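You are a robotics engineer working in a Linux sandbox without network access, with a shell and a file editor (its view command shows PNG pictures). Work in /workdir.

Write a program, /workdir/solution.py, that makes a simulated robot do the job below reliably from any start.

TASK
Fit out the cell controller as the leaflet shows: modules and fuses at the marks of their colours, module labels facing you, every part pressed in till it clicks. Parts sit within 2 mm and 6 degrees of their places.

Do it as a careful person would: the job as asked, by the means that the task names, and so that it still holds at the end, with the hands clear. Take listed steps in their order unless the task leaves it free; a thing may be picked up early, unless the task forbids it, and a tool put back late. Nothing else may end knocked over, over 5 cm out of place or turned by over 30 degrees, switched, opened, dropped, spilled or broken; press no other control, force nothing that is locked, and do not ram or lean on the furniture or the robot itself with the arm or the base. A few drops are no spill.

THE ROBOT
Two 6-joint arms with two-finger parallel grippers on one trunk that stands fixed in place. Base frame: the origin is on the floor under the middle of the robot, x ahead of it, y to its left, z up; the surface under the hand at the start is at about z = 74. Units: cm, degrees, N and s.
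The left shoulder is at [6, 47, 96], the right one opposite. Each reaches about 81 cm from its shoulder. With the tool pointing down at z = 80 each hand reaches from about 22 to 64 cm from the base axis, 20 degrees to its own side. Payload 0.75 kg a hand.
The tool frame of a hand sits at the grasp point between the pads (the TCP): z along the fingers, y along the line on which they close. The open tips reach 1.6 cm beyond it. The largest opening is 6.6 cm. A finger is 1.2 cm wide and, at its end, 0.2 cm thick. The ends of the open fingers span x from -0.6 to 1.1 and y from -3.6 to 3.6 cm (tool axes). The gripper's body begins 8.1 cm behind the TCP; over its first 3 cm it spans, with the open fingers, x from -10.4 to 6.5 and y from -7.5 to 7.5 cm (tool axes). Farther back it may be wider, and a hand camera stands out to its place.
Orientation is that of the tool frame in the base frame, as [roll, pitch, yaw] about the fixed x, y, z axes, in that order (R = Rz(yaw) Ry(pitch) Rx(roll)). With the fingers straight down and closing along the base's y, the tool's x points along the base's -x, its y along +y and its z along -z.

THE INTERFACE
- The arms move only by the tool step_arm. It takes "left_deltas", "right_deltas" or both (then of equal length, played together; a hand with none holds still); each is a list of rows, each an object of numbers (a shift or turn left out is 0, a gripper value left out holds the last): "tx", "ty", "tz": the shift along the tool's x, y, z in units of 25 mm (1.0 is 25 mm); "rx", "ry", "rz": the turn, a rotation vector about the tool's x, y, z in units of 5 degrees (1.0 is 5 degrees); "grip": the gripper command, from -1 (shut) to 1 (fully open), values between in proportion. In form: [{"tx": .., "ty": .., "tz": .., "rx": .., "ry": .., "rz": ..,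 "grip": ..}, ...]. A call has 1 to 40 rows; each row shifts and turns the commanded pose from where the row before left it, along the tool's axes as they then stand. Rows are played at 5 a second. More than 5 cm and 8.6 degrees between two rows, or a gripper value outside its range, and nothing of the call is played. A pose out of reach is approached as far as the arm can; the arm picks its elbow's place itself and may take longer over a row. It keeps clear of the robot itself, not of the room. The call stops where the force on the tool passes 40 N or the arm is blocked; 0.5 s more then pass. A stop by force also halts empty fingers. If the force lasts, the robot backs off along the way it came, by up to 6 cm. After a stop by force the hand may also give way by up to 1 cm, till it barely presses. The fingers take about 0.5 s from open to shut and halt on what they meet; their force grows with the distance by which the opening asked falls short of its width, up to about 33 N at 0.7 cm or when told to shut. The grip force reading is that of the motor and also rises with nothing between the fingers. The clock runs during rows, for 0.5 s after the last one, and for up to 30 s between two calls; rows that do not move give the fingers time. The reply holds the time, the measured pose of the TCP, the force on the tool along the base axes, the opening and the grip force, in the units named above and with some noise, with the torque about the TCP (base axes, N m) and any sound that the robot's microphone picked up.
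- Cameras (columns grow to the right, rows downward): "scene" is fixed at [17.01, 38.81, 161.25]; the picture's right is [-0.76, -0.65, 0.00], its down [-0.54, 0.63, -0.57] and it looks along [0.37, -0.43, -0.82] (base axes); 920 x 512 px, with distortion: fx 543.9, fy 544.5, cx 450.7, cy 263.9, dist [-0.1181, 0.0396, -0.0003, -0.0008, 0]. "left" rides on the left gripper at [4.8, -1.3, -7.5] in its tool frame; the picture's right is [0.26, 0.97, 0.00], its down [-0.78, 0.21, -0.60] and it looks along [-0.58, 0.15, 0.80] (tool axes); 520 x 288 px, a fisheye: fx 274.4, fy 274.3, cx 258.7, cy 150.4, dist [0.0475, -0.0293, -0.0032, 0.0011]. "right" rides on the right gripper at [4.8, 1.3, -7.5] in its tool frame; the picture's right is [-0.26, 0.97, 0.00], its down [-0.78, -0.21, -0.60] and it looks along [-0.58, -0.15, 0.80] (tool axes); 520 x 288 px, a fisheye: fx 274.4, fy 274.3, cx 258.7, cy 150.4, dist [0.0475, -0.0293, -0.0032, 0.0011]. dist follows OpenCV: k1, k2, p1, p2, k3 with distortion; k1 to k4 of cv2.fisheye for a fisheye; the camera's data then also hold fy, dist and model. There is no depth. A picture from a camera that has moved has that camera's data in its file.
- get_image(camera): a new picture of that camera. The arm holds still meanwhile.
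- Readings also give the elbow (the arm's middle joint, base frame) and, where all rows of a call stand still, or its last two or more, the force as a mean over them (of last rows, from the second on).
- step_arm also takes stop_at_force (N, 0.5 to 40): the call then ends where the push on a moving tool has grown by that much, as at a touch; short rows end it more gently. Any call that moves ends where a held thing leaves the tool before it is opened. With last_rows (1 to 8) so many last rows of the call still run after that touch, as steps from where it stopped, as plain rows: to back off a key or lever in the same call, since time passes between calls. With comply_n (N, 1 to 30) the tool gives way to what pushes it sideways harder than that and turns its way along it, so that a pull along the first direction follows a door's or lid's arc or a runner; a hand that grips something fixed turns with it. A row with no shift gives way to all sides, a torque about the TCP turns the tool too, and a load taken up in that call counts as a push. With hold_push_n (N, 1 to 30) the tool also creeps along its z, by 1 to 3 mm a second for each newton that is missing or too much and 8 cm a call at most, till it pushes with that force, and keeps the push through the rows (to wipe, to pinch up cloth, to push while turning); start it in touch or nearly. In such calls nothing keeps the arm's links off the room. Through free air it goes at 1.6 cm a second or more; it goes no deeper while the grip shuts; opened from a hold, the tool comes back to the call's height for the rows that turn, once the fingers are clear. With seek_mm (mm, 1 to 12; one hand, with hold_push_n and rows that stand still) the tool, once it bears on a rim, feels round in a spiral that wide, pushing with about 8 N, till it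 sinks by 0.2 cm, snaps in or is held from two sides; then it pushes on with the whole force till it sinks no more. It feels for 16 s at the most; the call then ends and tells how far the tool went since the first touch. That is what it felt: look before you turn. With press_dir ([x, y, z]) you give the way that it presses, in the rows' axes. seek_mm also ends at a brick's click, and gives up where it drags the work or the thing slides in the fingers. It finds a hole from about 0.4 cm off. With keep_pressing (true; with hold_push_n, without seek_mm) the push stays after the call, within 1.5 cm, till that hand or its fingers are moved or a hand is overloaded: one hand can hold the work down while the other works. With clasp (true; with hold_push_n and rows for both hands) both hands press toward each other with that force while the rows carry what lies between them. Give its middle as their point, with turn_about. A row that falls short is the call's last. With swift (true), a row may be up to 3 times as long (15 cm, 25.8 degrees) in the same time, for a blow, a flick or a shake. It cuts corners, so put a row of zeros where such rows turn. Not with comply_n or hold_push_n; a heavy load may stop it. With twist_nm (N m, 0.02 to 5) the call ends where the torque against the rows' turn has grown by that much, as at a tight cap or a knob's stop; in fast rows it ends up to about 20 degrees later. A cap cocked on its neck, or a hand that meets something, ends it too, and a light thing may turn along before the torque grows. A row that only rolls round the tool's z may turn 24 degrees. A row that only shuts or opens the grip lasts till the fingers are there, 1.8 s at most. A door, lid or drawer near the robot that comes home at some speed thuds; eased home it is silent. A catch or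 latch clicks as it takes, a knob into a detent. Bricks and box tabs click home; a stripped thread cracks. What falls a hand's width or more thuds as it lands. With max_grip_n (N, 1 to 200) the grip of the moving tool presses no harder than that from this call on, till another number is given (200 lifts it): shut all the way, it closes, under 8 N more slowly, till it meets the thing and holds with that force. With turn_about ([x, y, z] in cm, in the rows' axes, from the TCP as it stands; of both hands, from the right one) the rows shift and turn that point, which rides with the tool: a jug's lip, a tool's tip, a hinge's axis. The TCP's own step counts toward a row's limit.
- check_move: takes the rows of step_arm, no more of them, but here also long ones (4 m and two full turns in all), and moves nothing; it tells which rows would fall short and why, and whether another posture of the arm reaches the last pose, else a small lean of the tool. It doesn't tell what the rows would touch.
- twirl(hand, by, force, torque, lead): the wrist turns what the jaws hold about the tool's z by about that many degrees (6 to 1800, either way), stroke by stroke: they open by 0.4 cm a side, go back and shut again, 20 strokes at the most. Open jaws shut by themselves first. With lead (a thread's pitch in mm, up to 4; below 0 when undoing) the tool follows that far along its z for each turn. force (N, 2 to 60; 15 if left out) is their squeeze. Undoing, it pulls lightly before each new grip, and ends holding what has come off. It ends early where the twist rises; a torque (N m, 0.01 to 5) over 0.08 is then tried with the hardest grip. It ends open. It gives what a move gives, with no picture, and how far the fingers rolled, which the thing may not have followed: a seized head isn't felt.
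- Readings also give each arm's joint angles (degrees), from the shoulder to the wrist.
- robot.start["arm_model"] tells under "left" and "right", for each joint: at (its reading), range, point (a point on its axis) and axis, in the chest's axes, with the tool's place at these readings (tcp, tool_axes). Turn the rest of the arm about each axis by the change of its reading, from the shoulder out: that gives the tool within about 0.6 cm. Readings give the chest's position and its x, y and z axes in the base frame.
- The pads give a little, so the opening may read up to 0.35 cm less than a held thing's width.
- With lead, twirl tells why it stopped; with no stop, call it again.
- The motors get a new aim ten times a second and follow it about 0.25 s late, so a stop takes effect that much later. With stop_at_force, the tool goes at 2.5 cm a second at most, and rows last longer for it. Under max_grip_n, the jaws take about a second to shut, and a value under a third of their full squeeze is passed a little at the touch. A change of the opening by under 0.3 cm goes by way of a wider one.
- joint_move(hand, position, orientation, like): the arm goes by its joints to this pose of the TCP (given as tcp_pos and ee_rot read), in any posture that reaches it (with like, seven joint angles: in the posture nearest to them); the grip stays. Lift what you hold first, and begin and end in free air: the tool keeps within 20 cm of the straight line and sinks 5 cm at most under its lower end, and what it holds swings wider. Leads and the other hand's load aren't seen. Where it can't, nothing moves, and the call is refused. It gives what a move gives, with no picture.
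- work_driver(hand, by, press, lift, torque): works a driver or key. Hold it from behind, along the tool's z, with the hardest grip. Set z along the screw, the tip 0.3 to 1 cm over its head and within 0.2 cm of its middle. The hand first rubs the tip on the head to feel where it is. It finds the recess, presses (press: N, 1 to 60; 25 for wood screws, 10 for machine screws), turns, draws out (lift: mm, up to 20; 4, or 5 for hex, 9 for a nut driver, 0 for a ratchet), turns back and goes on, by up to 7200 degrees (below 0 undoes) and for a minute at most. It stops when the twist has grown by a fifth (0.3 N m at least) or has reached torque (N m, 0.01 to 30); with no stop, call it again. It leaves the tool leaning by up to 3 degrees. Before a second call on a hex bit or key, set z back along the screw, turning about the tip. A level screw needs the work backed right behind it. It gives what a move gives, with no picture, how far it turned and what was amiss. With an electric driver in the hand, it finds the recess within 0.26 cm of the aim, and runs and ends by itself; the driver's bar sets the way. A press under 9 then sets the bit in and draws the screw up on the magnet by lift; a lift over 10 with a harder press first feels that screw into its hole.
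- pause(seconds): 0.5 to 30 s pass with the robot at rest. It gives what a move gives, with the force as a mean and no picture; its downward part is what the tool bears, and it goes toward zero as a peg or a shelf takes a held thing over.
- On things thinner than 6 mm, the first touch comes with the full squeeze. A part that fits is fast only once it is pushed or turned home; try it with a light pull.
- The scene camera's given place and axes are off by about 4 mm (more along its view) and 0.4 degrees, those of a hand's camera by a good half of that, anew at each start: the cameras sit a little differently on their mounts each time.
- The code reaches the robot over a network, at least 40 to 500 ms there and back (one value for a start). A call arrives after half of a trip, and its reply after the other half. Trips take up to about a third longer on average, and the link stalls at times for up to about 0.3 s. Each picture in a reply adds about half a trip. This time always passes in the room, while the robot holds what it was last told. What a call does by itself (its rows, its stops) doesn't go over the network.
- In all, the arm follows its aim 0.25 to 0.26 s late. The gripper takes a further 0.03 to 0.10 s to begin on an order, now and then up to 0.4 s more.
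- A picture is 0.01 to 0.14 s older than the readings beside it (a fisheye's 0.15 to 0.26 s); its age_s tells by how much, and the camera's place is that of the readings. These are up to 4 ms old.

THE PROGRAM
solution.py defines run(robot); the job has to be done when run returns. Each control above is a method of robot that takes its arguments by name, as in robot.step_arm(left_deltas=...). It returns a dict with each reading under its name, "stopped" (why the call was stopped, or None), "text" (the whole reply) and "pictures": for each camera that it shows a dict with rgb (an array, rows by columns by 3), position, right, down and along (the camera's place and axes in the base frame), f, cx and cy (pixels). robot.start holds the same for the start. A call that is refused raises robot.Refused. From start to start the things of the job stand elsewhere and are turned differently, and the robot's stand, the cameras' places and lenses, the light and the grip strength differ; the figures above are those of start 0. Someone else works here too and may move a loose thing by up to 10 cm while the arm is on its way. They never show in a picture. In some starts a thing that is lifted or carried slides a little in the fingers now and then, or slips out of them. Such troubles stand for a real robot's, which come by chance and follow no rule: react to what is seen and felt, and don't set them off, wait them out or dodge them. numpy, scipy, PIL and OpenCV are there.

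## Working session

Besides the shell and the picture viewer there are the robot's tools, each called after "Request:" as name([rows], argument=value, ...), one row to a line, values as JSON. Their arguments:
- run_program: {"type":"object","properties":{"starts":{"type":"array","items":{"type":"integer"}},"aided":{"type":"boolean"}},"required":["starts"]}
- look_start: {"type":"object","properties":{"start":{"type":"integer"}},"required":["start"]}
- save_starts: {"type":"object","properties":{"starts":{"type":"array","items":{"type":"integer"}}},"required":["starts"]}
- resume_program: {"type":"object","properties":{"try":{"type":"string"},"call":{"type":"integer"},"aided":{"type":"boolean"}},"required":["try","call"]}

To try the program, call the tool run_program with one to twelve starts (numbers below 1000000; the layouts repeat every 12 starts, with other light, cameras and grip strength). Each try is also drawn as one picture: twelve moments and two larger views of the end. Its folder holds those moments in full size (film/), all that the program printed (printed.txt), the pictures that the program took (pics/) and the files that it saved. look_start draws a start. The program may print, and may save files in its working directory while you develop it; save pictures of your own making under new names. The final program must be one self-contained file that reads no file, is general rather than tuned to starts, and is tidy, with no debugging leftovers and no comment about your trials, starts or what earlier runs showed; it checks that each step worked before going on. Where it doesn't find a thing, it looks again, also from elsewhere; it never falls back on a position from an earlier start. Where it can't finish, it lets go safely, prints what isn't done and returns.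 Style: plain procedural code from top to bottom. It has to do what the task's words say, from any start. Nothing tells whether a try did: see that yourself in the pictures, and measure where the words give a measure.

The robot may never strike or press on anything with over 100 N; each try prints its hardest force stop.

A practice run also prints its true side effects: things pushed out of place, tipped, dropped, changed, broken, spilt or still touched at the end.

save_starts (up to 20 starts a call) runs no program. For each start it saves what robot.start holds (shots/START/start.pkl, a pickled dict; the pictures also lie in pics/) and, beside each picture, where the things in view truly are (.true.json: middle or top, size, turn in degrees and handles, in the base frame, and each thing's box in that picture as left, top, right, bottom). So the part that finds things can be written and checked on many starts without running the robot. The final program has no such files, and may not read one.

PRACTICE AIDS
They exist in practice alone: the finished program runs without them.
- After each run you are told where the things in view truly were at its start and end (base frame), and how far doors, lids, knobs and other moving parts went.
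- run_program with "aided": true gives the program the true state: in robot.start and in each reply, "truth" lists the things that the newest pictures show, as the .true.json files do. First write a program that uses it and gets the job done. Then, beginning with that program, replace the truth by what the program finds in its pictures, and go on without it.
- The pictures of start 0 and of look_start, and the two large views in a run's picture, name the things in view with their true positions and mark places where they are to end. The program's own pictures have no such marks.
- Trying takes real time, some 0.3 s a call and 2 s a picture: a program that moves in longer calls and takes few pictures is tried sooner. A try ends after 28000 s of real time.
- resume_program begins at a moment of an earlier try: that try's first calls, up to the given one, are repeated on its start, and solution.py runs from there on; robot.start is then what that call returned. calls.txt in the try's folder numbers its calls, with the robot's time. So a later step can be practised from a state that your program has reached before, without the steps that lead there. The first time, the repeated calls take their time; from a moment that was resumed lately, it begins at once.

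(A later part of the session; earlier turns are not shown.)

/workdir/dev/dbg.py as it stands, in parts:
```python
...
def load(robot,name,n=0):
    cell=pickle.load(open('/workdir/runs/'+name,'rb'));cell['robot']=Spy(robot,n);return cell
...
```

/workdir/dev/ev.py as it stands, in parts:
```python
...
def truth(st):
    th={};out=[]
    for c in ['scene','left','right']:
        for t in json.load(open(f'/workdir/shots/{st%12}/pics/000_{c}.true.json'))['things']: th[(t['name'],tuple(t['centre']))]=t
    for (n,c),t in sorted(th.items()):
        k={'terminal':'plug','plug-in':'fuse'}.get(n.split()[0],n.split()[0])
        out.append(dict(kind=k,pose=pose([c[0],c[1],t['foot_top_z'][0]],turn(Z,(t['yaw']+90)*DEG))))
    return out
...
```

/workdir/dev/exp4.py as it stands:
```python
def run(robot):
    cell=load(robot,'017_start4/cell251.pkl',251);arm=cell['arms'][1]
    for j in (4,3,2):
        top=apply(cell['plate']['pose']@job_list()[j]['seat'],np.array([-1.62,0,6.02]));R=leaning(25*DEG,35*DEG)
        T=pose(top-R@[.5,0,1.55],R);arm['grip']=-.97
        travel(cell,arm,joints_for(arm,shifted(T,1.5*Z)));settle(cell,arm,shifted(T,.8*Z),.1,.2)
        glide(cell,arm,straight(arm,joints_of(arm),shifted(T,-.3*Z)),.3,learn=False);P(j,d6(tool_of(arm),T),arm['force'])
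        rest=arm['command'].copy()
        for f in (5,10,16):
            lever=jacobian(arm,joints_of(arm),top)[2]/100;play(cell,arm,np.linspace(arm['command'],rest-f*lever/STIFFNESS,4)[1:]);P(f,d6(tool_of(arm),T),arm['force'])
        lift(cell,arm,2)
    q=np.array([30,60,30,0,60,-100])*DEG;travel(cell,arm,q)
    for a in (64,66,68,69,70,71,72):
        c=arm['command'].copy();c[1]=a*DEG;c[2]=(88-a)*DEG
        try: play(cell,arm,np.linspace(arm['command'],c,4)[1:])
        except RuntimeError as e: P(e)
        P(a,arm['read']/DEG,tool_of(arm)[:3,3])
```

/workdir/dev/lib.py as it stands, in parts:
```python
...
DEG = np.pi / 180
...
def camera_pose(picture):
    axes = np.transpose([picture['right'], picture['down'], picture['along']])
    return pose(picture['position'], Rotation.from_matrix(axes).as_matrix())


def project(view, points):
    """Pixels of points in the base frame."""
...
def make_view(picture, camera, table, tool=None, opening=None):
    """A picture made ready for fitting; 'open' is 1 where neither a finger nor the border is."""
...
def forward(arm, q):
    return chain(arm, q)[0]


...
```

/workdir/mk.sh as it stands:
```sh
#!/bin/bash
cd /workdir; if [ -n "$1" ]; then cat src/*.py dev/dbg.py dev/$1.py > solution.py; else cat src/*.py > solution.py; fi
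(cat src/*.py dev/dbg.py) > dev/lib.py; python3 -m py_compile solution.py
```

```bash
cd /workdir && cat src/c_vision.py src/f_find.py
```

```text
# ---------------------------------------------------------------- fitting shapes to pictures

CONTRAST = (1.6 * np.eye(3) - 0.8 / 3).astype('f4')     # gloss and shade make hue a surer cue than brightness


def camera_pose(picture):
    axes = np.transpose([picture['right'], picture['down'], picture['along']])
    return pose(picture['position'], Rotation.from_matrix(axes).as_matrix())


def project(view, points):
    """Pixels of points in the base frame."""
    x, y, z = np.moveaxis((points - view['camera'][:3, 3]) @ view['camera'][:3, :3], -1, 0)
    d = view['dist']
    if view['model'] == 'fisheye':
        radius = np.hypot(x, y) + 1e-12
        angle = np.minimum(np.arctan2(radius, z), 1.4)
        a2 = angle * angle
        scale = angle * (1 + a2 * (d[0] + a2 * (d[1] + a2 * (d[2] + a2 * d[3])))) / radius
        u, v = x * scale, y * scale
    else:
        a, b = x / np.maximum(z, 1), y / np.maximum(z, 1)
        r2 = a * a + b * b
        scale = 1 + r2 * (d[0] + r2 * (d[1] + r2 * d[4]))
        u = a * scale + 2 * d[2] * a * b + d[3] * (r2 + 2 * a * a)
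        v = b * scale + 2 * d[3] * a * b + d[2] * (r2 + 2 * b * b)
    return np.stack([u * view['f'] + view['cx'], v * view['fy'] + view['cy']], -1)


def read_pixels(image, pixels):
    grid = pixels.reshape(len(pixels), -1, 2).astype(np.float32)
    values = cv2.remap(image, grid[..., 0], grid[..., 1], cv2.INTER_LINEAR, borderMode=cv2.BORDER_CONSTANT)
    return values.reshape(pixels.shape[:-1] + image.shape[2:])


def hit_boxes(origin, slopes, low, high):
    """Where rays enter boxes, and where they pass each pair of faces."""
    a, b = (low - origin) * slopes[:, None], (high - origin) * slopes[:, None]
    near, far = np.minimum(a, b), np.maximum(a, b)
    enter = np.maximum(np.maximum(near[..., 0], near[..., 1]), near[..., 2])
    leave = np.minimum(np.minimum(far[..., 0], far[..., 1]), far[..., 2])
    return np.where((enter <= leave) & (enter > 0), enter, np.inf), near


def cast_rays(view, rays, things):
    """For rays from the camera: the distance, the expected colour and which thing they meet."""
    origin = view['camera'][:3, 3]
    distance = (view['table'] - 0.3 - origin[2]) / np.minimum(rays[:, 2], -1e-3)
    colour = np.tile(np.array(PAINT['mat'], float), (len(rays), 1))
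    owner = np.full(len(rays), -1)
    for index, thing in enumerate(things):
        shape, T = SHAPES[thing['kind']], thing['pose']
        start, local = apply(inverse(T), origin), rays @ T[:3, :3]
        slopes = 1 / np.where(abs(local) < 1e-9, 1e-9, local)
        i = np.flatnonzero(hit_boxes(start, slopes, shape['bounds'][:3], shape['bounds'][3:])[0][:, 0] < distance)
        if len(i):
            enter, near = hit_boxes(*(a.astype('f4') for a in (start, slopes[i], shape['low'], shape['high'])))
            each, box = np.arange(len(i)), enter.argmin(1)
            first, axis = enter[each, box], near[each, box].argmax(1)
            keep = first < distance[i]
            i, box, axis = i[keep], box[keep], axis[keep]
            light = 0.6 - 0.4 * np.sign(local[i, axis]) * T[2, axis]
            distance[i], colour[i], owner[i] = first[keep], shape['colour'][box] * light[:, None], index
    return distance, colour, owner


def visible_edges(view, targets, others, gap=3.0, side=2.2, hidden_too=False):
    """Points on the targets' edges, `gap` pixels apart, that should show as clean colour steps."""
    things, origin = targets + others, view['camera'][:3, 3]
    shapes = [SHAPES[t['kind']] for t in targets]
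    points = np.vstack([apply(t['pose'], s['points']) for t, s in zip(targets, shapes)])
    tangent = np.vstack([t['pose'][:3, :3].T[s['along']] for t, s in zip(targets, shapes)])
    rank = np.concatenate([s['rank'] for s in shapes])
    pixels = project(view, points)
    step = project(view, points + 0.1 * tangent) - pixels
    length, distance = np.linalg.norm(step, axis=1) + 1e-9, np.linalg.norm(points - origin, axis=1)
    rays = (points - origin) / distance[:, None]
    keep = rank % 2 ** np.clip(np.round(np.log2(gap / length)), 0, 5).astype(int) == 0
    keep &= (rays @ view['camera'][:3, 2] > 0.3) & (length > 0.025 * view['f'] / distance)
    if not hidden_too:
        keep &= read_pixels(view['open'], pixels) > 0.99
    i = np.flatnonzero(keep)
    i = i[cast_rays(view, rays[i], things)[0] > distance[i] - 0.03]
    across = unit(np.cross(rays[i], tangent[i])) / view['f']
    _, colour, owner = cast_rays(view, np.vstack([rays[i] + s * across for s in (-side, -0.3, 0.3, side)]), things)
    colour, owner = colour.reshape(4, -1, 3), owner.reshape(4, -1)[1:3]
    normal = np.stack([-step[i, 1], step[i, 0]], 1) / length[i, None]
    normal *= np.sign(((project(view, origin + rays[i] + across) - pixels[i]) * normal).sum(1))[:, None]
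    jumps = np.linalg.norm(np.diff(colour, axis=0), axis=2)
    keep = (jumps[1] > 18) & (jumps[0] < 14) & (jumps[2] < 14) & ((owner >= 0) & (owner < len(targets))).any(0)
    return dict(points=points[i[keep]], pixels=pixels[i[keep]], normal=normal[keep],
                change=unit((colour[2] - colour[1]) @ CONTRAST)[keep])


def match_edges(view, edges, reach):
    """How far along its normal each edge really lies (pixels), and how clearly it shows."""
    steps = np.arange(-reach - 1, reach + 1.01, 0.5)
    line = read_pixels(view['contrast'], edges['pixels'][:, None] + steps[:, None] * edges['normal'][:, None])
    slope = line[:, 3:] + line[:, 2:-1] - line[:, 1:-2] - line[:, :-3]
    steps = (steps[3:] + steps[:-3]) / 2
    strength = (slope * edges['change'][:, None]).sum(2)
    agree = (strength / (np.linalg.norm(slope, axis=2) + 1e-6))[:, 1:-1]
    before, here, after = strength[:, :-2], strength[:, 1:-1], strength[:, 2:]
    peak = (here >= before) & (here > after) & (here > 6) & (agree > 0.5)
    score = peak * np.sqrt(abs(here)) * agree ** 2 / (1 + (steps[1:-1] / (0.7 * reach)) ** 2)
    best = np.arange(len(score)), score.argmax(1)
    a, b, c = before[best], here[best], after[best]
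    offset = steps[best[1] + 1] + 0.25 * np.clip((a - c) / np.minimum(a - 2 * b + c, -1e-6), -1, 1)
    return offset, peak[best] * np.minimum(b / 30, 1)


def moved(things, move):
    return [dict(thing, pose=move @ thing['pose']) for thing in things]


def fit_edges(view, targets, others, about, spread, reaches, move=np.eye(4), axes=np.eye(3)):
    """The rigid move of the targets that lays their edges best on those in the picture.

    `spread` is how far they may be off: shifts along `axes`, and turns about these at the point `about`.
    The result tells the move, its covariance, and how many and what share of the edges were found.
    """
    both = np.kron(np.eye(2), axes)
    prior = both @ np.diag(1 / np.square(spread)) @ both.T
    result = dict(move=move, covariance=np.linalg.inv(prior), count=0, share=0.0, scatter=1.0)
    for reach in reaches:
        edges = visible_edges(view, moved(targets, move), others)
        if len(edges['points']) < 8:
            return dict(result, count=0, share=0.0)
        offset, clarity = match_edges(view, edges, reach)
        normal, rest = edges['normal'], apply(inverse(move), edges['points'])
        wanted = edges['pixels'] + offset[:, None] * normal
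        for _ in range(4):
            points, centre = apply(move, rest), apply(move, about)
            pixels = project(view, points)
            error = ((wanted - pixels) * normal).sum(1)
            slope = np.stack([((project(view, points + 1e-3 * e) - pixels) * normal).sum(1) for e in (X, Y, Z)], 1)
            J = 1e3 * np.hstack([slope, np.cross(points - centre, slope)])
            weight = clarity / (1 + (error / (0.25 * reach)) ** 2)
            covariance = np.linalg.inv((J.T * weight) @ J + prior)
            so_far = np.r_[centre - about, rotvec(move[:3, :3])]
            move = nudged(move, covariance @ ((J.T * weight) @ error - prior @ so_far), centre)
        found = (abs(error) < 1) & (clarity > 0)
        result = dict(move=move, covariance=covariance, count=int(found.sum()), share=found.mean(),
                      scatter=np.minimum(abs(error), 1).mean())
    return result


def slopes_of(view, blur):
    """The picture's colour slopes along columns and rows, nearly of unit length where they are clear."""
    key = 'slopes', round(blur, 1)
    if key not in view:
        image = cv2.GaussianBlur(view['contrast'], (0, 0), key[1])
        slopes = np.dstack([cv2.Sobel(image, -1, 1, 0), cv2.Sobel(image, -1, 0, 1)]) / 8
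        slopes *= (view['open'] / np.sqrt((slopes * slopes).sum(2) + 9))[..., None]
        view[key] = np.pad(slopes, ((1, 1), (1, 1), (0, 0)))
    return view[key]


def score_edges(view, edges, pixels, blur):
    """How well the edges agree with the picture, for many ways to lay them on it."""
    slopes = slopes_of(view, blur)
    column, row = np.moveaxis(np.rint(pixels + 1).astype(int), -1, 0)
    seen = slopes[np.clip(row, 0, slopes.shape[0] - 1), np.clip(column, 0, slopes.shape[1] - 1)]
    expected = np.hstack([edges['change'] * edges['normal'][:, :1], edges['change'] * edges['normal'][:, 1:]])
    return np.einsum('...nc,nc->...', seen, expected.astype('f4'))


def search_edges(view, targets, others, axis, about, angles, ways, reach, count=13):
    """The best of many moves of the targets: turns about an axis, and shifts along two ways."""
    grid = np.linspace(-reach, reach, count)
    pitch = (grid[1] - grid[0]) * view['f'] / np.linalg.norm(about - view['camera'][:3, 3])
    best = 0.0, np.eye(4)
    for angle in angles:
        move = nudged(np.eye(4), np.r_[0, 0, 0, angle * axis], about)
        edges = visible_edges(view, moved(targets, move), others, max(3, pitch * 2), 1.0, hidden_too=True)
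        if len(edges['points']) >= 8:
            u, v = ((project(view, edges['points'] + 0.1 * way) - edges['pixels']) / 0.1 for way in ways)
            pixels = edges['pixels'] + grid[:, None, None, None] * u + grid[:, None, None] * v
            score = score_edges(view, edges, pixels, max(1.0, 0.6 * pitch)) / len(edges['points'])
            i, j = np.unravel_index(score.argmax(), score.shape)
            if score[i, j] > best[0]:
                best = score[i, j], shifted(move, grid[i] * ways[0] + grid[j] * ways[1])
    return best


def finger_outlines(opening):
    """The corners of the convex pieces that make up both fingers, in the tool frame."""
    return [piece * [1, side, 1] + [0, side * opening / 2, 0] for side in (-1, 1) for piece in FINGER]


def make_view(picture, camera, table, tool=None, opening=None):
    """A picture made ready for fitting; 'open' is 1 where neither a finger nor the border is."""
    view = dict(picture, camera=camera, table=table)
    view['image'] = cv2.GaussianBlur(picture['rgb'].astype('f4'), (0, 0), 0.6)
    covered = np.zeros(picture['rgb'].shape[:2], np.uint8)
    if tool is not None:
        blend = np.linspace(0, 1, 6)[:, None, None, None]
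        for corners in finger_outlines(opening):
            points = apply(tool, (corners[:, None] * blend + corners * (1 - blend)).reshape(-1, 3))
            points = points[(points - camera[:3, 3]) @ camera[:3, 2] > 0.3]
            cv2.fillConvexPoly(covered, cv2.convexHull(np.rint(project(view, points)).astype(np.int32)), 1)
        covered = cv2.dilate(covered, cv2.getStructuringElement(cv2.MORPH_ELLIPSE, (11, 11)))
    view['open'] = np.pad(1 - covered[3:-3, 3:-3], 3).astype('f4')
    mat = view['image'][view['open'] > 0]
    greenness = mat[:, 1] / (mat[:, [0, 2]].max(1) + 1)
    mat = mat[(greenness > 1.1) & (greenness > np.percentile(greenness, 60))]
    if len(mat) > 500:
        view['image'] *= np.array(PAINT['mat'], 'f4') / np.median(mat, 0)
    view['contrast'] = view['image'] @ CONTRAST
    view['image'] = np.where(picture['rgb'] > 247, np.maximum(view['image'], 225), view['image'])
    return view


# ---------------------------------------------------------------- finding the parts

HUES = dict(mat=[(88, 125, 98), (100, 136, 108)], neutral=[(128, 140, 130), (134, 138, 122)],
            blue=[(54, 97, 150)], yellow=[(195, 180, 45)], orange=[(205, 125, 50)], red=[(165, 45, 38)],
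            purple=[(130, 75, 160)], green=[(55, 128, 60), (82, 138, 86)])
HUE_OF = dict(power='neutral', network='blue', input='neutral', drive='neutral', safety='yellow', plug='green',
              relay='orange', red='red', blue='blue', fibre='purple', holder='neutral')
GREYS = dict(drive=(0, 125), holder=(0, 125), power=(100, 400), input=(100, 400))
PALE = ('power', 'input')


def hue_table():
    """For every colour, in 64 steps a channel, the hue that it is nearest to in shade or gloss."""
    def features(rgb):
        return (rgb - rgb.mean(-1, keepdims=True)) / (rgb.max(-1, keepdims=True) + 25)
    colours = features(grid_points(*[np.arange(2, 256, 4.0)] * 3)).astype('f4')
    nearest = []
    for name, paints in HUES.items():
        glosses = (0,) if name in ('mat', 'green') else (0, 25)
        samples = [np.multiply(p, shade) + gloss for p in paints for shade in (0.45, 1.0) for gloss in glosses]
        nearest.append(np.min([((colours - features(s)) ** 2).sum(1) for s in samples], 0))
    return np.argmin(nearest, 0).astype(np.uint8).reshape(64, 64, 64)


HUE_TABLE = hue_table()


def hue_map(view, hue):
    """1 where a picture shows a hue. A plug's row of buttons counts as part of its green."""
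    if 'hues' not in view:
        view['hues'] = HUE_TABLE[tuple(np.moveaxis(np.clip(view['image'] / 4, 0, 63).astype(int), -1, 0))]
    shown = (view['hues'] == list(HUES).index(hue)).astype('f4')
    if hue == 'green':
        shown = cv2.morphologyEx(shown, cv2.MORPH_CLOSE, np.ones((9, 9)))
    return shown * view['open']


def resting_poses(kind, fallen):
    """How a part stands on a level surface, or the ways that it can lie there, about its middle."""
    size = np.array(SIZE[kind])
    ways = [np.eye(3)]
    if fallen:
        ways = [turn(X, np.pi / 2), turn(Y, np.pi / 2), turn(X, np.pi)]
        ways += [turn(Y, -np.pi / 2)] * (kind in MODULES)
    return [pose(abs(R[2] @ size) / 2 * Z, R) @ pose(-size[2] / 2 * Z) for R in ways]


def middle_of(part):
    return apply(part['pose'], SIZE[part['kind']][2] / 2 * Z)


def paint_check(view, part, others):
    """The share of a part's painted faces that show its hue, and the brightness of their upper ones."""
    kind, origin = part['kind'], view['camera'][:3, 3]
    paint, centre = np.array(PAINT[kind], float), SIZE[kind][2] * 0.6 * Z
    points = (box_points(kind, 0.45) - centre) * 0.85 + centre
    if kind == 'fibre':
        points = grid_points([-0.45, 0.45], np.linspace(-0.5, 0.5, 5), [4.7, 4.9])
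    leds = grid_points([-2.4, -2.26], [-0.8, 0, 0.8], [6.07]) if kind in MODULES else points[:0]
    points = apply(part['pose'], np.vstack([points, leds]))
    pixels = project(view, points)
    _, colour, owner = cast_rays(view, unit(points - origin), [part] + others)
    shown = (owner == 0) & (read_pixels(view['open'], pixels) > 0.99)
    painted, lit = (shown & (unit(colour) @ unit(np.array(p, float)) > 0.99999) for p in (paint, PAINT['led']))
    if painted.sum() < 8:
        return np.nan, 0.0
    light = (colour[:, 1] / paint[1])[painted]
    brightness = read_pixels(view['image'], pixels[painted])[:, 1] / light
    share = read_pixels(hue_map(view, HUE_OF[kind]), pixels[painted]).mean()
    if kind in MODULES and part['pose'][2, 2] > 0.9:
        glow = read_pixels(view['image'], pixels[lit]) if lit.any() else np.ones((1, 3))
        share *= 1 if np.median(glow[:, 1] / (glow[:, [0, 2]].max(1) + 1)) > 1.25 else 0.4
    return share, np.median(brightness[light > min(0.9, light.max() - 0.01)])


def refit(view, part, others, shift=0.5, twist=8 * DEG, reaches=(5, 3, 2), lean=0.2 * DEG):
    """A part that rests on the bench, fitted anew, with 'quality' from 0 to 1 for how well it shows."""
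    fit = fit_edges(view, [part], others, middle_of(part), [shift, shift, 0.1, lean, lean, twist], reaches)
    part = dict(part, pose=fit['move'] @ part['pose'], count=fit['count'])
    share, part['brightness'] = paint_check(view, part, others)
    low, high = GREYS.get(part['kind'], (0, 999))
    least_count, full_share = (8, 0.9) if part['kind'] == 'fibre' else (14, 0.6)
    part['quality'] = 0.0
    if share > 0 and fit['count'] >= least_count and low <= part['brightness'] < high:
        part['quality'] = fit['share'] * min(1, share / full_share) * (1 - 0.1 * fit['scatter'])
    return part


def spots_of(view, kind, height, others):
    """Places where the picture shows a patch of a part's hue that no known thing explains."""
    scale, shown = 4, hue_map(view, HUE_OF[kind])
    if kind in GREYS:
        low, high = GREYS[kind]
        shown *= (view['image'][..., 1] > 0.45 * low) & (view['image'][..., 1] < high)
    for thing in others:
        for solid in SHAPES[thing['kind']]['solids'] if 'merit' not in thing else ():
            corners = project(view, apply(thing['pose'], grid_points(*np.linspace(solid[:3], solid[3:], 5).T)))
            cv2.fillConvexPoly(shown, cv2.convexHull(np.rint(corners).astype(np.int32)), 0)
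    patch, points = from_above(view, shown, height, scale)
    window = int(0.9 * min(SIZE[kind][:2]) * scale) | 1
    near = cv2.GaussianBlur(cv2.blur(patch, (window, window)), (0, 0), window / 3)
    strong = (near > (0.2 if kind == 'fibre' else 0.4)) & (cv2.blur(patch, (14 * scale + 1,) * 2) < 0.45)
    strong &= np.linalg.norm((points - view['camera'][:3, 3])[..., :2], axis=-1) < 1.3 * (
        view['camera'][2, 3] - view['table'])
    spots, points = [], points[strong][np.argsort(-near[strong])]
    while len(points):
        spots.append(points[0])
        points = points[np.linalg.norm(points - points[0], axis=1) > min(SIZE[kind][:2])]
    return spots


def find_parts(view, kind, others, fallen=False, near=None, radius=12):
    """All parts of a kind that a view shows, the clearest first, apart from the known `others`."""
    found, holders = [], [thing for thing in others if thing['kind'] == 'holder']
    for rest in resting_poses(kind, fallen):
        top = apply(rest, box_points(kind))[:, 2].max()
        for spot in spots_of(view, kind, top if kind == 'fibre' else 0.8 * top, others):
            sure = [part for part in found if part['quality'] > 0.8]
            if near is not None and np.linalg.norm((spot - near)[:2]) > radius:
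                continue
            if distance_to(sure, spot) < 0.8 or distance_to(others, spot - 0.3 * top * Z) < -0.2:
                continue
            part = dict(kind=kind, pose=shifted(rest, [*spot[:2], view['table']]))
            reach = 2.8 if kind == 'fibre' and fallen else 0.32 * max(SIZE[kind][:2]) + 0.2
            quarters = np.arange(-45, 315 if fallen or kind in MODULES else 135, 10).reshape(-1, 9) * DEG
            for holder in holders if kind == 'fibre' and not fallen else ():
                if distance_to([holder], part['pose'][:3, 3] + Z) < 0.3:
                    part['pose'], quarters = shifted(part['pose'], HOLDER_FLOOR * Z), [[yaw_of(holder['pose'])]]
            for angles in quarters:
                score, move = search_edges(view, [part], others, Z, middle_of(part), angles, (X, Y), reach)
                if score > 0.2:
                    found.append(refit(view, moved([part], move)[0], others))
    kept = []
    for part in sorted(found, key=lambda p: -p['quality']):
        if part['quality'] > 0.55 and distance_to(kept, middle_of(part)) > 0.3:
            if part['pose'][0, 0] < 0 and not fallen and kind not in MODULES:
                part['pose'] = part['pose'] @ pose(rotation=turn(Z, np.pi))
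            kept.append(part)
    return kept


def forget(cell, thing):
    cell['things'] = [other for other in cell['things'] if other is not thing]


def loose_parts(cell, kind=None):
    return [thing for thing in cell['things'] if 'merit' in thing and kind in (None, thing['kind'])]


def note_parts(cell, view, kinds, fallen=False, near=None, radius=12):
    """Brings what is known of the loose things up to date with a view. Gives those that it shows."""
    for thing in loose_parts(cell):
        others = [other for other in cell['things'] if other is not thing]
        close = np.linalg.norm(middle_of(thing) - view['camera'][:3, 3]) < 35
        if close and thing['kind'] != 'fibre' and paint_check(view, thing, others)[0] < 0.15:
            forget(cell, thing)
    shown = []
    for kind in kinds:
        others = [t for t in cell['things'] if 'merit' not in t or any(t is s for s in shown)
                  or t['kind'] == 'holder' != kind]
        if kind == 'holder':
            caps = spots_of(view, 'fibre', SIZE['fibre'][2], others)
            parts = [part for cap in caps[:2] for part in find_parts(view, kind, others, near=cap, radius=4)
                     if distance_to([part], cap - 3.5 * Z) < 0][:1]
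        else:
            parts = find_parts(view, kind, others, fallen, near, radius)
        for part in parts:
            part['merit'] = part['quality'] ** 2 * np.sqrt(part['count'])
            rivals = [t for t in loose_parts(cell) if {t['kind'], kind} != {'holder', 'fibre'}
                      and min(distance_to([t], middle_of(part)), distance_to([part], middle_of(t))) < 0.4]
            twins = [t for t in rivals if t['kind'] == kind or {t['kind'], kind} == set(PALE)]
            part['shades'] = twins[0]['shades'] if twins else []
            part['shades'].append(part['brightness'])
            if all(part['merit'] > (0.7 if any(t is twin for twin in twins) else 1.0) * t['merit'] for t in rivals):
                for rival in rivals:
                    forget(cell, rival)
                cell['things'].append(part)
                shown.append(part)
    name_pale_modules(cell)
    return shown


def name_pale_modules(cell):
    """The grey and the white module differ in brightness alone, which is surest in comparison."""
    pale = sorted((t for t in loose_parts(cell) if t['kind'] in PALE), key=lambda t: np.median(t['shades']))
    missing = [kind for kind in PALE if not any(t['kind'] == kind and 'merit' not in t for t in cell['things'])]
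    for rank, thing in enumerate(pale):
        thing['kind'] = missing[rank] if len(pale) == len(missing) else PALE[int(np.median(thing['shades']) > 180)]


def survey(cell, arm, kinds, fallen=False, shift=0.0):
    """Looks over an arm's half of the bench, with the fingers shut so that they hide little."""
    middle = cell['plate']['pose'][1, 3]
    for x, aside in ((42, 4), (42, 19), (42, 32), (54, 31), (64, 28), (57, 18)):
        target = np.array([x + shift, middle - arm['sign'] * (aside - shift), cell['table'] + 2])
        view = look_at(cell, arm, target, 28, grip=-0.95)
        if view:
            note_parts(cell, view, kinds, fallen)
```

```bash
cd /workdir && cat dev/pl.py dev/ed.py dev/mont.py; ls runs shots dev; ls runs/017_start4 | head -50
```

```text
from ev import *
from fake import Fake
PX=[(54.9,-6.6),(55.7,-6.2),(53.9,-6),(55.5,-6),(55.1,-5.7),(56.8,-5.8),(54.3,-6.3),(55.3,-6.1),(54.9,-6.1),(54.9,-6),(55.4,-6),(55.7,-5.6)]
def world(i):
    f=Fake(i);cell=dict(table=74.,arms=[make_arm(f,s) for s in('left','right')],plate=dict(kind='plate',pose=pose([*PX[i],74])))
    cell['zones']=[dict(kind='plate',pose=np.eye(4),solids=np.array([[-30,-35,0,19.5,35,84]])),dict(kind='plate',pose=cell['plate']['pose'],solids=np.array([[12,-25,0,40,14,35]]))]
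    T=truth(i)
    for t,k in zip([t for t in T if t['kind']=='fuse'],('red','blue')): t['kind']=k
    F=[t['pose'] for t in T if t['kind']=='fibre'];H=F[0].copy();H[:3,3]=(F[0][:3,3]+F[1][:3,3])/2;H[2,3]=74
    cell['things']=[cell['plate']]+[dict(t,merit=1) for t in T+[dict(kind='holder',pose=H)]];return cell
def show(m,part):
    a=m['arm'];T=part['pose']@m['grasp'];q=joints_for(a,m['goal']@m['grasp'])/DEG;g=m['grasp']
    return f"{a['side'][0]}{np.arccos(min(1,-T[2,2]))/DEG:.0f}{'x' if abs(g[0,1])>.5 else ''}{'u' if T[2,0]<-.1 else ''}"+("o" if abs(apply(g,TIP)[0])>.5 else "")+(f"g{m['gaps'][0]:.1f}" if m['gaps'][0]<1 else '')+(f"[{q[1]:.0f},{q[2]:.0f}]" if m['final'] and (q[1]>62 or q[2]<36) else '')+('' if m['final'] else '>')
if __name__=='__main__':
  for i in map(int,sys.argv[1:]):
    cell=world(i);o=[];t0=time.time()
    for job in job_list():
        seat=cell['plate']['pose']@job['seat'];s=job['kind'][:3]+' '
        for n in range(5):
            M=[(plan_move(cell,p,seat),p) for p in loose_parts(cell,job['kind'])];M=[x for x in M if x[0]]
            if not M: s+='FAIL';p=loose_parts(cell,job['kind'])[0];p['pose']=seat;p.pop('merit');break
            m,p=min(M,key=lambda x:x[0]['cost']);s+=show(m,p);p['pose']=m['goal']
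            if m['final']: p.pop('merit');break
        o.append(s)
    print(i,round(time.time()-t0),'; '.join(o),flush=True)
def sub(f,a,b,n=1):
    f='/workdir/src/'+f;s=open(f).read();assert s.count(a)>=1,(f,a[:60]);assert n==0 or s.count(a)==n,(f,a[:60],s.count(a));open(f,'w').write(s.replace(a,b))
def redef(f,name,text):
    import re
    f='/workdir/src/'+f;s=open(f).read();m=re.search(r'^def %s\(.*?(?=^\S|\Z)'%name,s,re.S|re.M)
    i=m.start();j=re.compile(r'^\S',re.M).search(s,s.index('\n',i));j=j.start() if j else len(s)
    open(f,'w').write(s[:i]+(text.strip('\n')+'\n\n\n' if text else '')+s[j:])
import sys,cv2,numpy as np
def mont(ims,cols,out,s=2,labels=None):
    h=max(i.shape[0] for i in ims); w=max(i.shape[1] for i in ims)
    L=[]
    for k,i in enumerate(ims):
        c=np.zeros((h,w,3),np.uint8); c[:i.shape[0],:i.shape[1]]=i
        if s!=1: c=cv2.resize(c,None,fx=s,fy=s,interpolation=cv2.INTER_CUBIC)
        if labels: cv2.putText(c,str(labels[k]),(4,16),0,.5,(0,255,255),1)
        L.append(c)
    while len(L)%cols: L.append(L[0]*0)
    cv2.imwrite(out,np.vstack([np.hstack(L[i:i+cols]) for i in range(0,len(L),cols)]))
if __name__=='__main__':
    cols=int(sys.argv[1]); s=float(sys.argv[2]); fs=sys.argv[3:]
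    ims=[cv2.imread(f[:-1] if f.endswith('r') else f) for f in fs]
    ims=[i[::-1,::-1] if f.endswith('r') else i for i,f in zip(ims,fs)]
    mont(ims,cols,'/workdir/v/a.png',s,[f.split('/')[-1] for f in fs])
dev:
ba.py
ba2.py
base0.py
col.py
dbg.py
ed.py
ev.py
exp1.py
exp2.py
exp3.py
exp4.py
exp5.py
fake.py
fing.pkl
fing.py
geo.py
lib.py
mont.py
pl.py
t1.py
t2.py
t3.py
t4.py
t5.py
t6.py
t7.py
t8.py
vis0.py
z.py

runs:
002_start1
003_start0
004_start0
004_start5
004_start9
005_start3
006_start5
007_start5
008_start2
008_start7
009_start4
010_start4
011_start4
012_start4
013_start4
014_start4
015_start4
016_start4
017_start4

shots:
0
1
10
11
2
3
4
5
6
7
8
9
calls.txt
cell105.pkl
cell134.pkl
cell149.pkl
cell176.pkl
cell189.pkl
cell213.pkl
cell226.pkl
cell251.pkl
cell92.pkl
film
film.png
out.txt
pics
printed.txt
s117.pkl
s117.png
s161.pkl
s161.png
s199.pkl
s199.png
s236.pkl
s236.png
solution.py
z131_network.pkl
z131_network.png
z173_input.pkl
z173_input.png
z210_drive.pkl
z210_drive.png
z248_safety.pkl
z248_safety.png
```

View /workdir/start0/pics/000_scene.png

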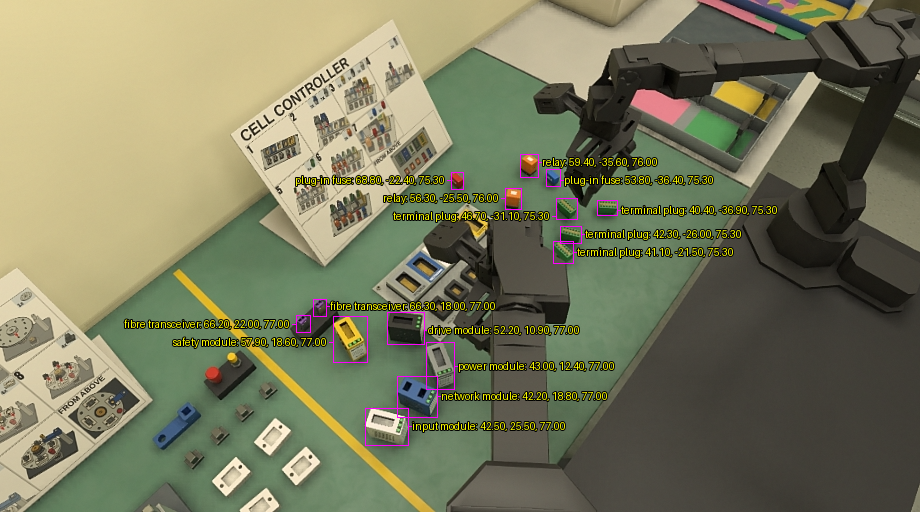

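```bash
cd /workdir/dev && cat ev.py | head -40; cat > t9.py <<'E'
from ev import *
import json
from scipy.optimize import least_squares
j=json.load(open('/workdir/start0/pics/000_scene.json'));print(j)
p=dict(j,rgb=cv2.imread('/workdir/start0/pics/000_scene.png')[:,:,::-1].copy())
v=make_view(p,camera_pose(p),74)
def gp(u,z=74): return least_squares(lambda x:project(v,np.array([*x,z]))-u,[50,0]).x
print(gp([325,265]),gp([463,131]),gp([258,218]))
for z in (90,95,100): print(z,gp([231,133],z),gp([392,20],z))
E
python3 t9.py
```

```text
from lib import *
import json,glob
from mont import mont
def truth(st):
    th={};out=[]
    for c in ['scene','left','right']:
        for t in json.load(open(f'/workdir/shots/{st%12}/pics/000_{c}.true.json'))['things']: th[(t['name'],tuple(t['centre']))]=t
    for (n,c),t in sorted(th.items()):
        k={'terminal':'plug','plug-in':'fuse'}.get(n.split()[0],n.split()[0])
        out.append(dict(kind=k,pose=pose([c[0],c[1],t['foot_top_z'][0]],turn(Z,(t['yaw']+90)*DEG))))
    return out
def views(run):
    cell=pickle.load(open(f'/workdir/runs/{run}/cell.pkl','rb'));out=[]
    for side,q,op,v in pickle.load(open(f'/workdir/runs/{run}/views.pkl','rb')):
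        if side=='scene': out.append(make_view(v,v['camera'],cell['table']));continue
        arm=cell['arms'][side=='right'];T=forward(arm,q+arm['offset']);out.append(make_view(v,T@mount_of(arm),cell['table'],T,op))
    return cell,out
if __name__=='__main__':
  ims=[]
  for run in sys.argv[1:]:
    cell,V=views(run);TT=truth(int(run.split('start')[1]));side=[s for s,*_ in pickle.load(open(f'/workdir/runs/{run}/views.pkl','rb'))]
    idx=[i for i in range(len(V)) if i in range(10,15) or i>=25]
    for i in idx:
        v=V[i];t=time.time();F=[];o=[]
        for k in list(SIZE)[:-1]:
            for p in find_parts(v,k,[cell['plate']]):
                F.append(p);c=[t for t in TT if t['kind']==k or t['kind']=='fuse' and k in('red','blue')]
                d=min([(np.linalg.norm((t['pose']-p['pose'])[:2,3]),wrapped(yaw_of(t['pose'])-yaw_of(p['pose']))/DEG) for t in c],default=(0,0))
                o.append(f"{k[:3]} {p['quality']:.2f}"+(f" b{p['brightness']:.0f}" if HUE_OF[k]=='neutral' else '')+(f" !{d[0]:.1f},{d[1]:.0f}" if d[0]>1 or abs(d[1])>5 else ''))
        print(run,i,round(time.time()-t,1),'; '.join(o));ims.append(overlay(v,F,[cell['plate']],1)[:288,:520])
        if i in(11,26): ims.append(np.array([(98,125,88),(128,128,128),(200,80,0),(0,220,220),(0,120,250),(0,0,200),(200,0,200),(0,200,0)],'u1')[v['hues']])
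  mont(ims[:12],3,'../v/a.png',1)
{'position': [17.01, 38.81, 161.25], 'right': [-0.7609, -0.6488, 0.0], 'down': [-0.535, 0.6275, -0.5657], 'along': [0.367, -0.4305, -0.8246], 'f': 543.9, 'cx': 450.7, 'cy': 263.9, 'fy': 544.5, 'dist': [-0.1181, 0.0396, -0.0003, -0.0008, 0], 'model': 'radial', 'age_s': 0.127}
[74.36  9.4 ] [ 78.24 -37.49] [94.15 10.61]
90 [101.62   5.9 ] [104.83 -42.74]
95 [95.69  8.21] [ 98.67 -37.02]
100 [89.75 10.52] [ 92.51 -31.3 ]
```

```bash
cd /workdir && ls shots/0 shots/0/pics; python3 dev/mont.py 3 0.6 $(for i in 0 1 2 3 4 5 6 7 8 9 10 11; do ls shots/$i/pics/*scene.png; done)
```

```text
shots/0:
pics
start.pkl

shots/0/pics:
000_left.json
000_left.png
000_left.true.json
000_right.json
000_right.png
000_right.true.json
000_scene.json
000_scene.png
000_scene.true.json
```

View /workdir/v/a.png

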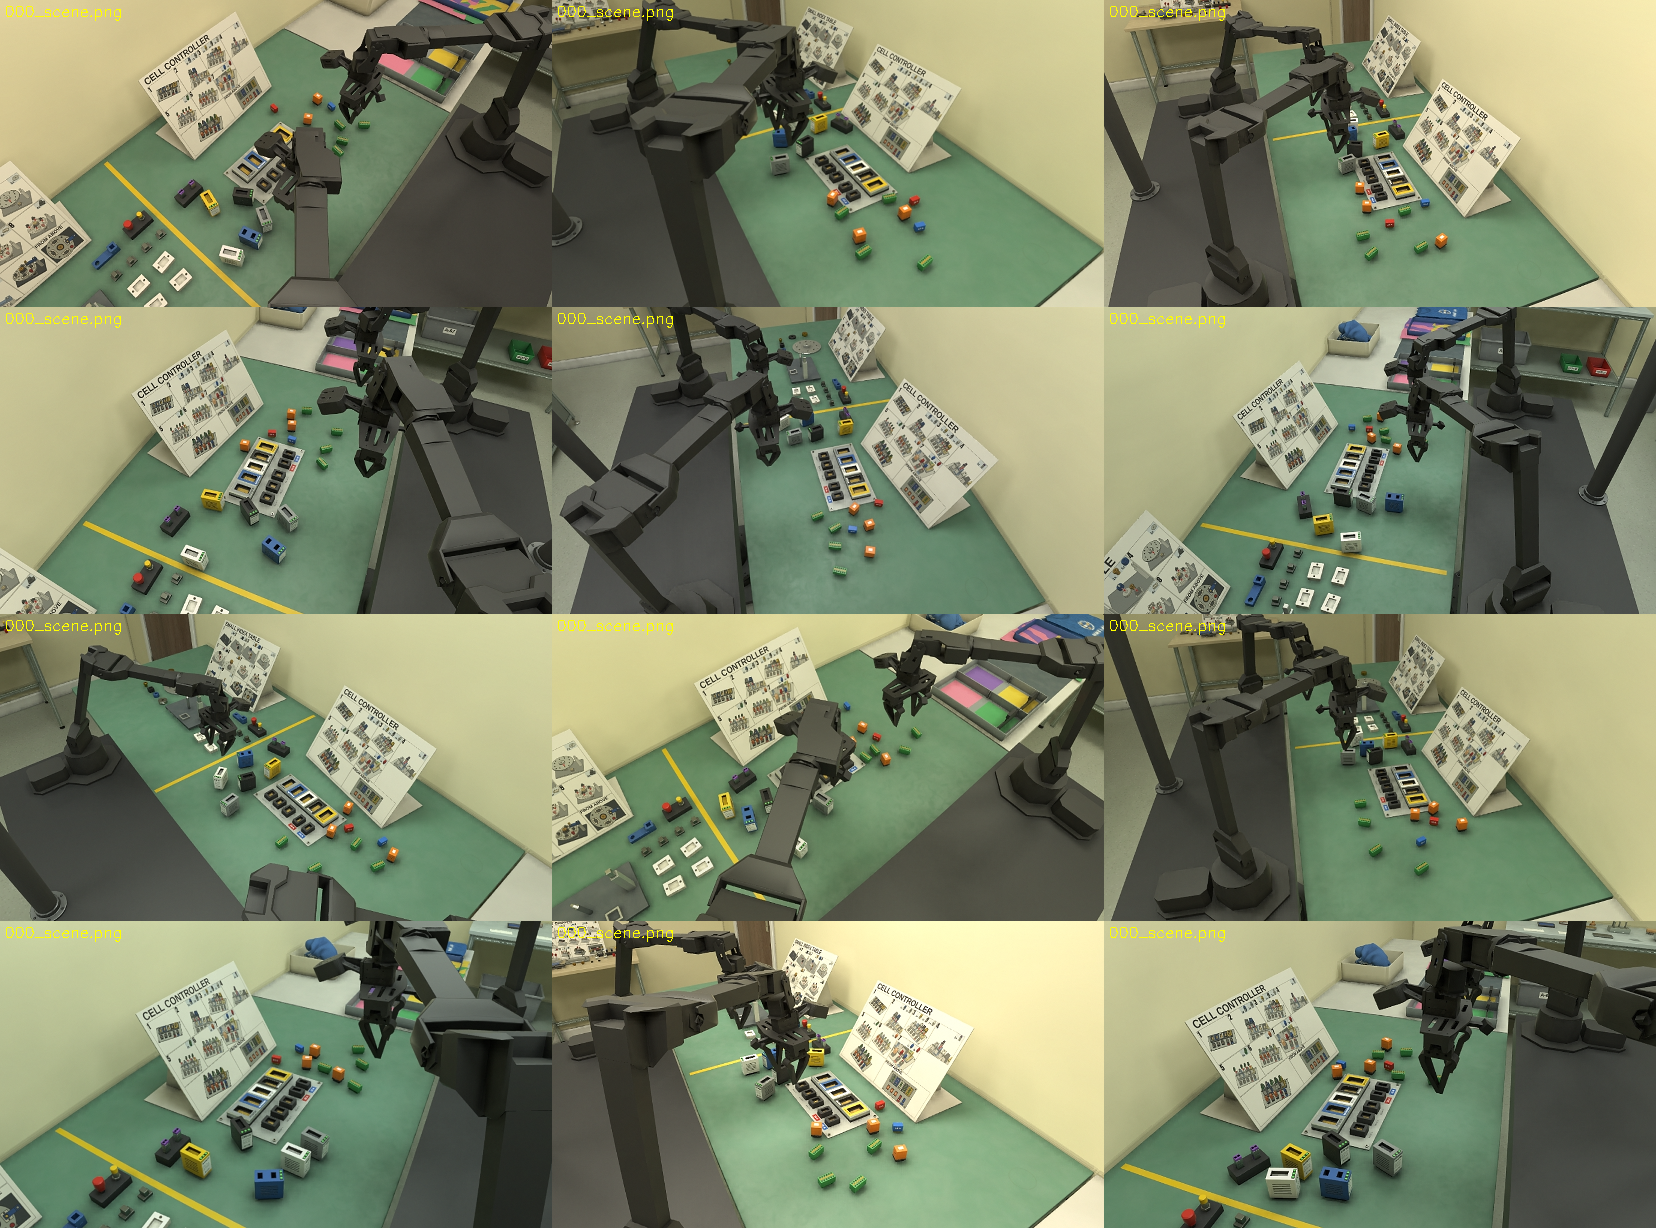

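```bash
cd /workdir/dev && cat > t9.py <<'E'
from ev import *
import json
from scipy.optimize import least_squares
C=[((195,158),(271,89),(139,80),(235,12)),((291,103),(356,173),(326,44),(409,88)),((299,148),(362,217),(339,78),(417,139)),((191,168),(263,106),(129,92),(226,24)),((310,136),(377,221),(352,66),(445,153)),((170,181),(234,118),(129,109),(203,53)),((306,142),(391,210),(344,71),(436,135)),((170,151),(276,86),(142,70),(255,17)),((319,131),(368,201),(360,61),(426,125)),((199,199),(276,129),(136,103),(234,41)),((288,125),(368,200),(326,60),(422,104)),((137,210),(230,144),(81,99),(188,47))]
for i in range(12):
    j=json.load(open(f'/workdir/shots/{i}/pics/000_scene.json'))
    p=dict(j,rgb=cv2.imread(f'/workdir/shots/{i}/pics/000_scene.png')[:,:,::-1].copy())
    v=make_view(p,camera_pose(p),74)
    def gp(u,z=74): return least_squares(lambda x:project(v,np.array([*x,z]))-np.array(u)/.6,[50,0]).x
    a,b=gp(C[i][0]),gp(C[i][1]);print(i,a,b,np.linalg.norm(a-b).round(1),[(z,gp(C[i][2],z),gp(C[i][3],z)) for z in (101,)])
    print('    far:',[(t['kind'],t['pose'][:2,3]) for t in truth(i) if t['pose'][0,3]>61 and t['pose'][1,3]<15])
E
python3 t9.py
```

```text
0 [74.66  9.13] [ 76.48 -31.29] 40.5 [(101, array([88.4 , 10.95]), array([ 91.33, -30.11]))]
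    far: [('fuse', array([ 68.8, -22.4]))]
1 [79.95 34.97] [ 73.48 -14.31] 49.7 [(101, array([88.7, 26. ]), array([ 87.8 , -15.23]))]
    far: [('fuse', array([ 64.9, -25.9]))]
2 [67.27  9.34] [ 72.55 -31.55] 41.2 [(101, array([82.25, 10.8 ]), array([ 85.95, -31.49]))]
    far: [('fuse', array([ 63.4, -23. ]))]
3 [77.15  3.3 ] [ 67.47 -32.21] 36.8 [(101, array([90.18,  4.06]), array([ 82.71, -37.62]))]
    far: [('relay', array([ 65.5, -12.6])), ('safety', array([64.5, 10.9]))]
4 [68.18  8.05] [ 76.59 -33.74] 42.6 [(101, array([83.31, 13.43]), array([ 90.03, -31.02]))]
    far: [('fuse', array([ 63.5, -21.7])), ('safety', array([63.1, 14.4]))]
5 [82.95  8.92] [ 72.9  -33.22] 43.3 [(101, array([92.79,  7.32]), array([ 84.83, -35.94]))]
    far: [('fibre', array([68.3, 14.8])), ('fuse', array([ 64.4, -29.1]))]
6 [74.15 11.72] [ 73.09 -30.34] 42.1 [(101, array([87.81,  9.37]), array([ 82.86, -31.64]))]
    far: [('fuse', array([ 65.1, -33.5])), ('relay', array([ 63.1, -38.9])), ('relay', array([ 66.4, -17.8]))]
7 [77.74 17.49] [ 80.39 -30.8 ] 48.4 [(101, array([86.4 , 14.55]), array([ 88.36, -27.68]))]
    far: [('fibre', array([66.5, 13.4])), ('fuse', array([ 71.2, -33. ]))]
8 [72.66 20.02] [ 74.28 -25.28] 45.3 [(101, array([90.14, 26.05]), array([ 88.46, -25.66]))]
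    far: [('relay', array([ 62.6, -21.3])), ('relay', array([ 68.5, -30.6]))]
9 [67.42  9.71] [ 66.87 -30.24] 40.0 [(101, array([76.74, 14.94]), array([ 81.53, -30.06]))]
    far: [('fuse', array([ 63.5, -22.6]))]
10 [77.06 22.2 ] [ 73.92 -26.45] 48.8 [(101, array([86.42, 13.92]), array([ 87.63, -26.08]))]
    far: [('fuse', array([ 64.9, -26.8])), ('fuse', array([ 66.4, -16.9])), ('safety', array([61.7, 13.6]))]
11 [78.63 11.94] [ 69.54 -23.5 ] 36.6 [(101, array([88.32, 10.15]), array([ 83.95, -29.45]))]
    far: [('fuse', array([ 66.2, -22.4])), ('relay', array([ 65.4, -17.4]))]
```

```bash
cd /workdir && sed -i 's/q=np.array(\[30,60,30,0,60,-100\])\*DEG/q=np.array([-5,60,28,0,50,-100])*DEG/' dev/exp4.py && ./mk.sh exp4 && cd dev && python3 - <<'E'
from lib import *
cell=pickle.load(open('/workdir/runs/017_start4/cell251.pkl','rb'));arm=cell['arms'][1]
print(arm['low']/DEG,arm['high']/DEG,arm['upper'],arm['fore'],arm['hand'],arm['bend']/DEG,arm['offset']/DEG,arm['sag']/DEG,cell['arms'][0]['offset']/DEG)
for a in (60,64,72): print(forward(arm,np.array([-5,a,88-a,0,50,-100])*DEG)[:3,3])
E
```

```text
[-175. -104.    2. -175. -105. -175.] [175.  70. 178. 175. 126. 175.] 30.58964203778789 29.994847890929538 19.974388601406552 11.231534045077302 [-0.29  0.03 -0.29  1.32  0.34 -2.66] [ 0.17  1.65  0.43 -0.05  0.19 -0.01] [ 0.4  -0.06  0.19 -0.32  0.63  0.55]
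[ 78.03 -53.29  92.03]
[ 78.64 -53.35  89.99]
[ 79.44 -53.41  85.8 ]
```

Request:
resume_program(try="017_start4", call=251, aided=true)

```text
start 4: the program crashed; ended at 659 s after 29 calls; force stops 0; side effects: none; picture: runs/018_start4/film.png
truly, at the start (base frame, cm): power module middle [42.1, 14.3, 77.0], turned -82.0 degrees; terminal plug middle [42.6, -21.2, 75.3], turned -81.0 degrees; network module middle [49.1, 23.7, 77.0], turned -74.0 degrees; input module middle [38.9, 24.3, 77.0], turned -60.0 degrees; terminal plug middle [46.9, -26.8, 75.3], turned -73.0 degrees; drive module middle [50.7, 14.0, 77.0], turned -79.0 degrees; terminal plug middle [45.3, -32.5, 75.3], turned -110.0 degrees; safety module middle [63.1, 14.4, 77.0], turned -90.0 degrees; terminal plug middle [44.4, -40.2, 75.3], turned -117.0 degrees; fibre transceiver middle [65.9, 23.6, 77.0], turned -90.0 degrees; fibre transceiver middle [65.9, 19.6, 77.0], turned -90.0 degrees; relay middle [54.6, -22.2, 76.0], turned -57.0 degrees; relay middle [57.3, -28.9, 76.0], turned -87.0 degrees; relay middle [54.5, -37.3, 76.0], turned -114.0 degrees; plug-in fuse middle [63.5, -21.7, 75.3], turned -117.0 degrees; plug-in fuse middle [52.0, -28.7, 75.3], turned -113.0 degrees
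truly, at the end (base frame, cm): power module middle [58.9, 3.2, 78.4], turned -90.0 degrees; terminal plug middle [42.6, -21.2, 75.3], turned -81.0 degrees; network module middle [58.9, -1.4, 78.4], turned -90.0 degrees; input module middle [58.9, -6.0, 78.4], turned -90.0 degrees; terminal plug middle [46.9, -26.8, 75.3], turned -73.0 degrees; drive module middle [58.9, -10.6, 78.4], turned -90.0 degrees; terminal plug middle [45.3, -32.5, 75.3], turned -110.0 degrees; safety module middle [58.9, -15.2, 78.4], turned -90.0 degrees; terminal plug middle [44.4, -40.2, 75.3], turned -117.0 degrees; fibre transceiver middle [65.9, 23.6, 77.0], turned -90.0 degrees; fibre transceiver middle [65.9, 19.6, 77.0], turned -90.0 degrees; relay middle [54.6, -22.2, 76.0], turned -57.0 degrees; relay middle [57.3, -28.9, 76.0], turned -87.0 degrees; relay middle [54.5, -37.3, 76.0], turned -114.0 degrees; plug-in fuse middle [63.5, -21.7, 75.3], turned -117.0 degrees; plug-in fuse middle [52.0, -28.7, 75.3], turned -113.0 degrees
Traceback (most recent call last):
  File "solution.py", line 1541, in run
    q=np.array([-5,60,28,0,50,-100])*DEG;travel(cell,arm,q)
                                         ~~~~~~^^^^^^^^^^^^
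  File "solution.py", line 660, in travel
    raise RuntimeError('no free way for the %s arm' % arm['side'])
RuntimeError: no free way for the right arm
```

```bash
cd /workdir && cat runs/018_start4/out.txt
```

```text
  # 253 step_arm right hand out of reach, approached as far as the arm can: row 13 (row 13: joint 6 at its end (1 is at the shoulder); short by 0.7 cm and 2.0 degrees)
4 [ 0.44  0.07  4.05 -1.15 -1.1   3.35] [-3.8 -3.9  7.3]
5 [ 1.25  0.54  3.85 -1.05 -1.39  3.39] [-0.9 -1.7 10.2]
10 [ 1.17  0.43  3.74 -0.94 -1.56  3.28] [-0.2 -1.  13. ]
16 [ 1.17  0.42  3.63 -1.08 -1.66  3.39] [ 1.8  1.2 18.9]
  # 267 step_arm heard: snap
3 [ 0.48  0.97  3.96  1.51  0.64 -3.29] [-6.2 -5.5  8.1]
5 [ 1.72  2.04  3.46  1.84  0.25 -3.15] [-2.  -2.  12.4]
10 [ 1.72  1.94  3.36  1.84  0.25 -3.05] [-1.1 -1.5 16.4]
16 [ 1.62  1.83  3.36  1.76  0.2  -3.  ] [-1.8 -1.  19.1]
  # 276 step_arm heard: snap
2 [ 1.12  1.85  3.27  0.79 -0.68 -0.23] [ 1.2 -0.5 10.6]
5 [ 0.94  1.64  3.27  0.92 -0.72 -0.29] [-1.  -2.6 10.7]
10 [ 1.04  1.64  3.17  0.92 -0.72 -0.29] [ 2.6  2.7 13.9]
16 [ 1.04  1.53  3.16  0.89 -0.85 -0.34] [ 2.   0.8 18.8]
```

```bash
cd /workdir && grep -h "heard" runs/*/out.txt | sed 's/.*heard/heard/' | cut -c1-80 | sort | uniq -c; grep -h "  # " runs/*/out.txt | grep -v heard | cut -c1-260 | sed 's/^  # [0-9]* //' | sort | uniq -c | sort -rn | head -12; head -c 600 runs/018_start4/calls.txt
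```

```text
      4 heard: pop
      1 heard: pop, pop
     13 heard: snap
      1 step_arm the left tool went since the first touch: [0.17, -0.93, 0.01]
      1 step_arm the left tool went since the first touch: [-0.09, 0.0, -0.1]
      1 step_arm right hand out of reach, approached as far as the arm can: row 13 (row 13: joint 6 at its end (1 is at the shoulder); short by 0.7 cm and 2.0 degrees)
1 1.0 s joint_move
2 4.9 s step_arm
3 6.1 s joint_move
4 10.1 s step_arm
5 10.5 s get_image
6 16.0 s step_arm
7 16.4 s get_image
8 19.8 s step_arm
9 20.2 s get_image
10 24.4 s step_arm
11 24.8 s get_image
12 32.0 s step_arm
13 32.4 s get_image
14 35.3 s step_arm
15 35.8 s get_image
16 39.3 s step_arm
17 39.7 s get_image
18 43.1 s step_arm
19 43.5 s get_image
20 46.9 s step_arm
21 47.3 s get_image
22 50.4 s step_arm
23 50.8 s get_image
24 53.8 s step_arm
25 54.2 s get_image
26 57.9 s step_arm
27 58.3 s get_image
28 64.5 s step_arm
29 64.9 s get_image
30 68.9 s step_arm
31 69.4 s get_image
32 74
```

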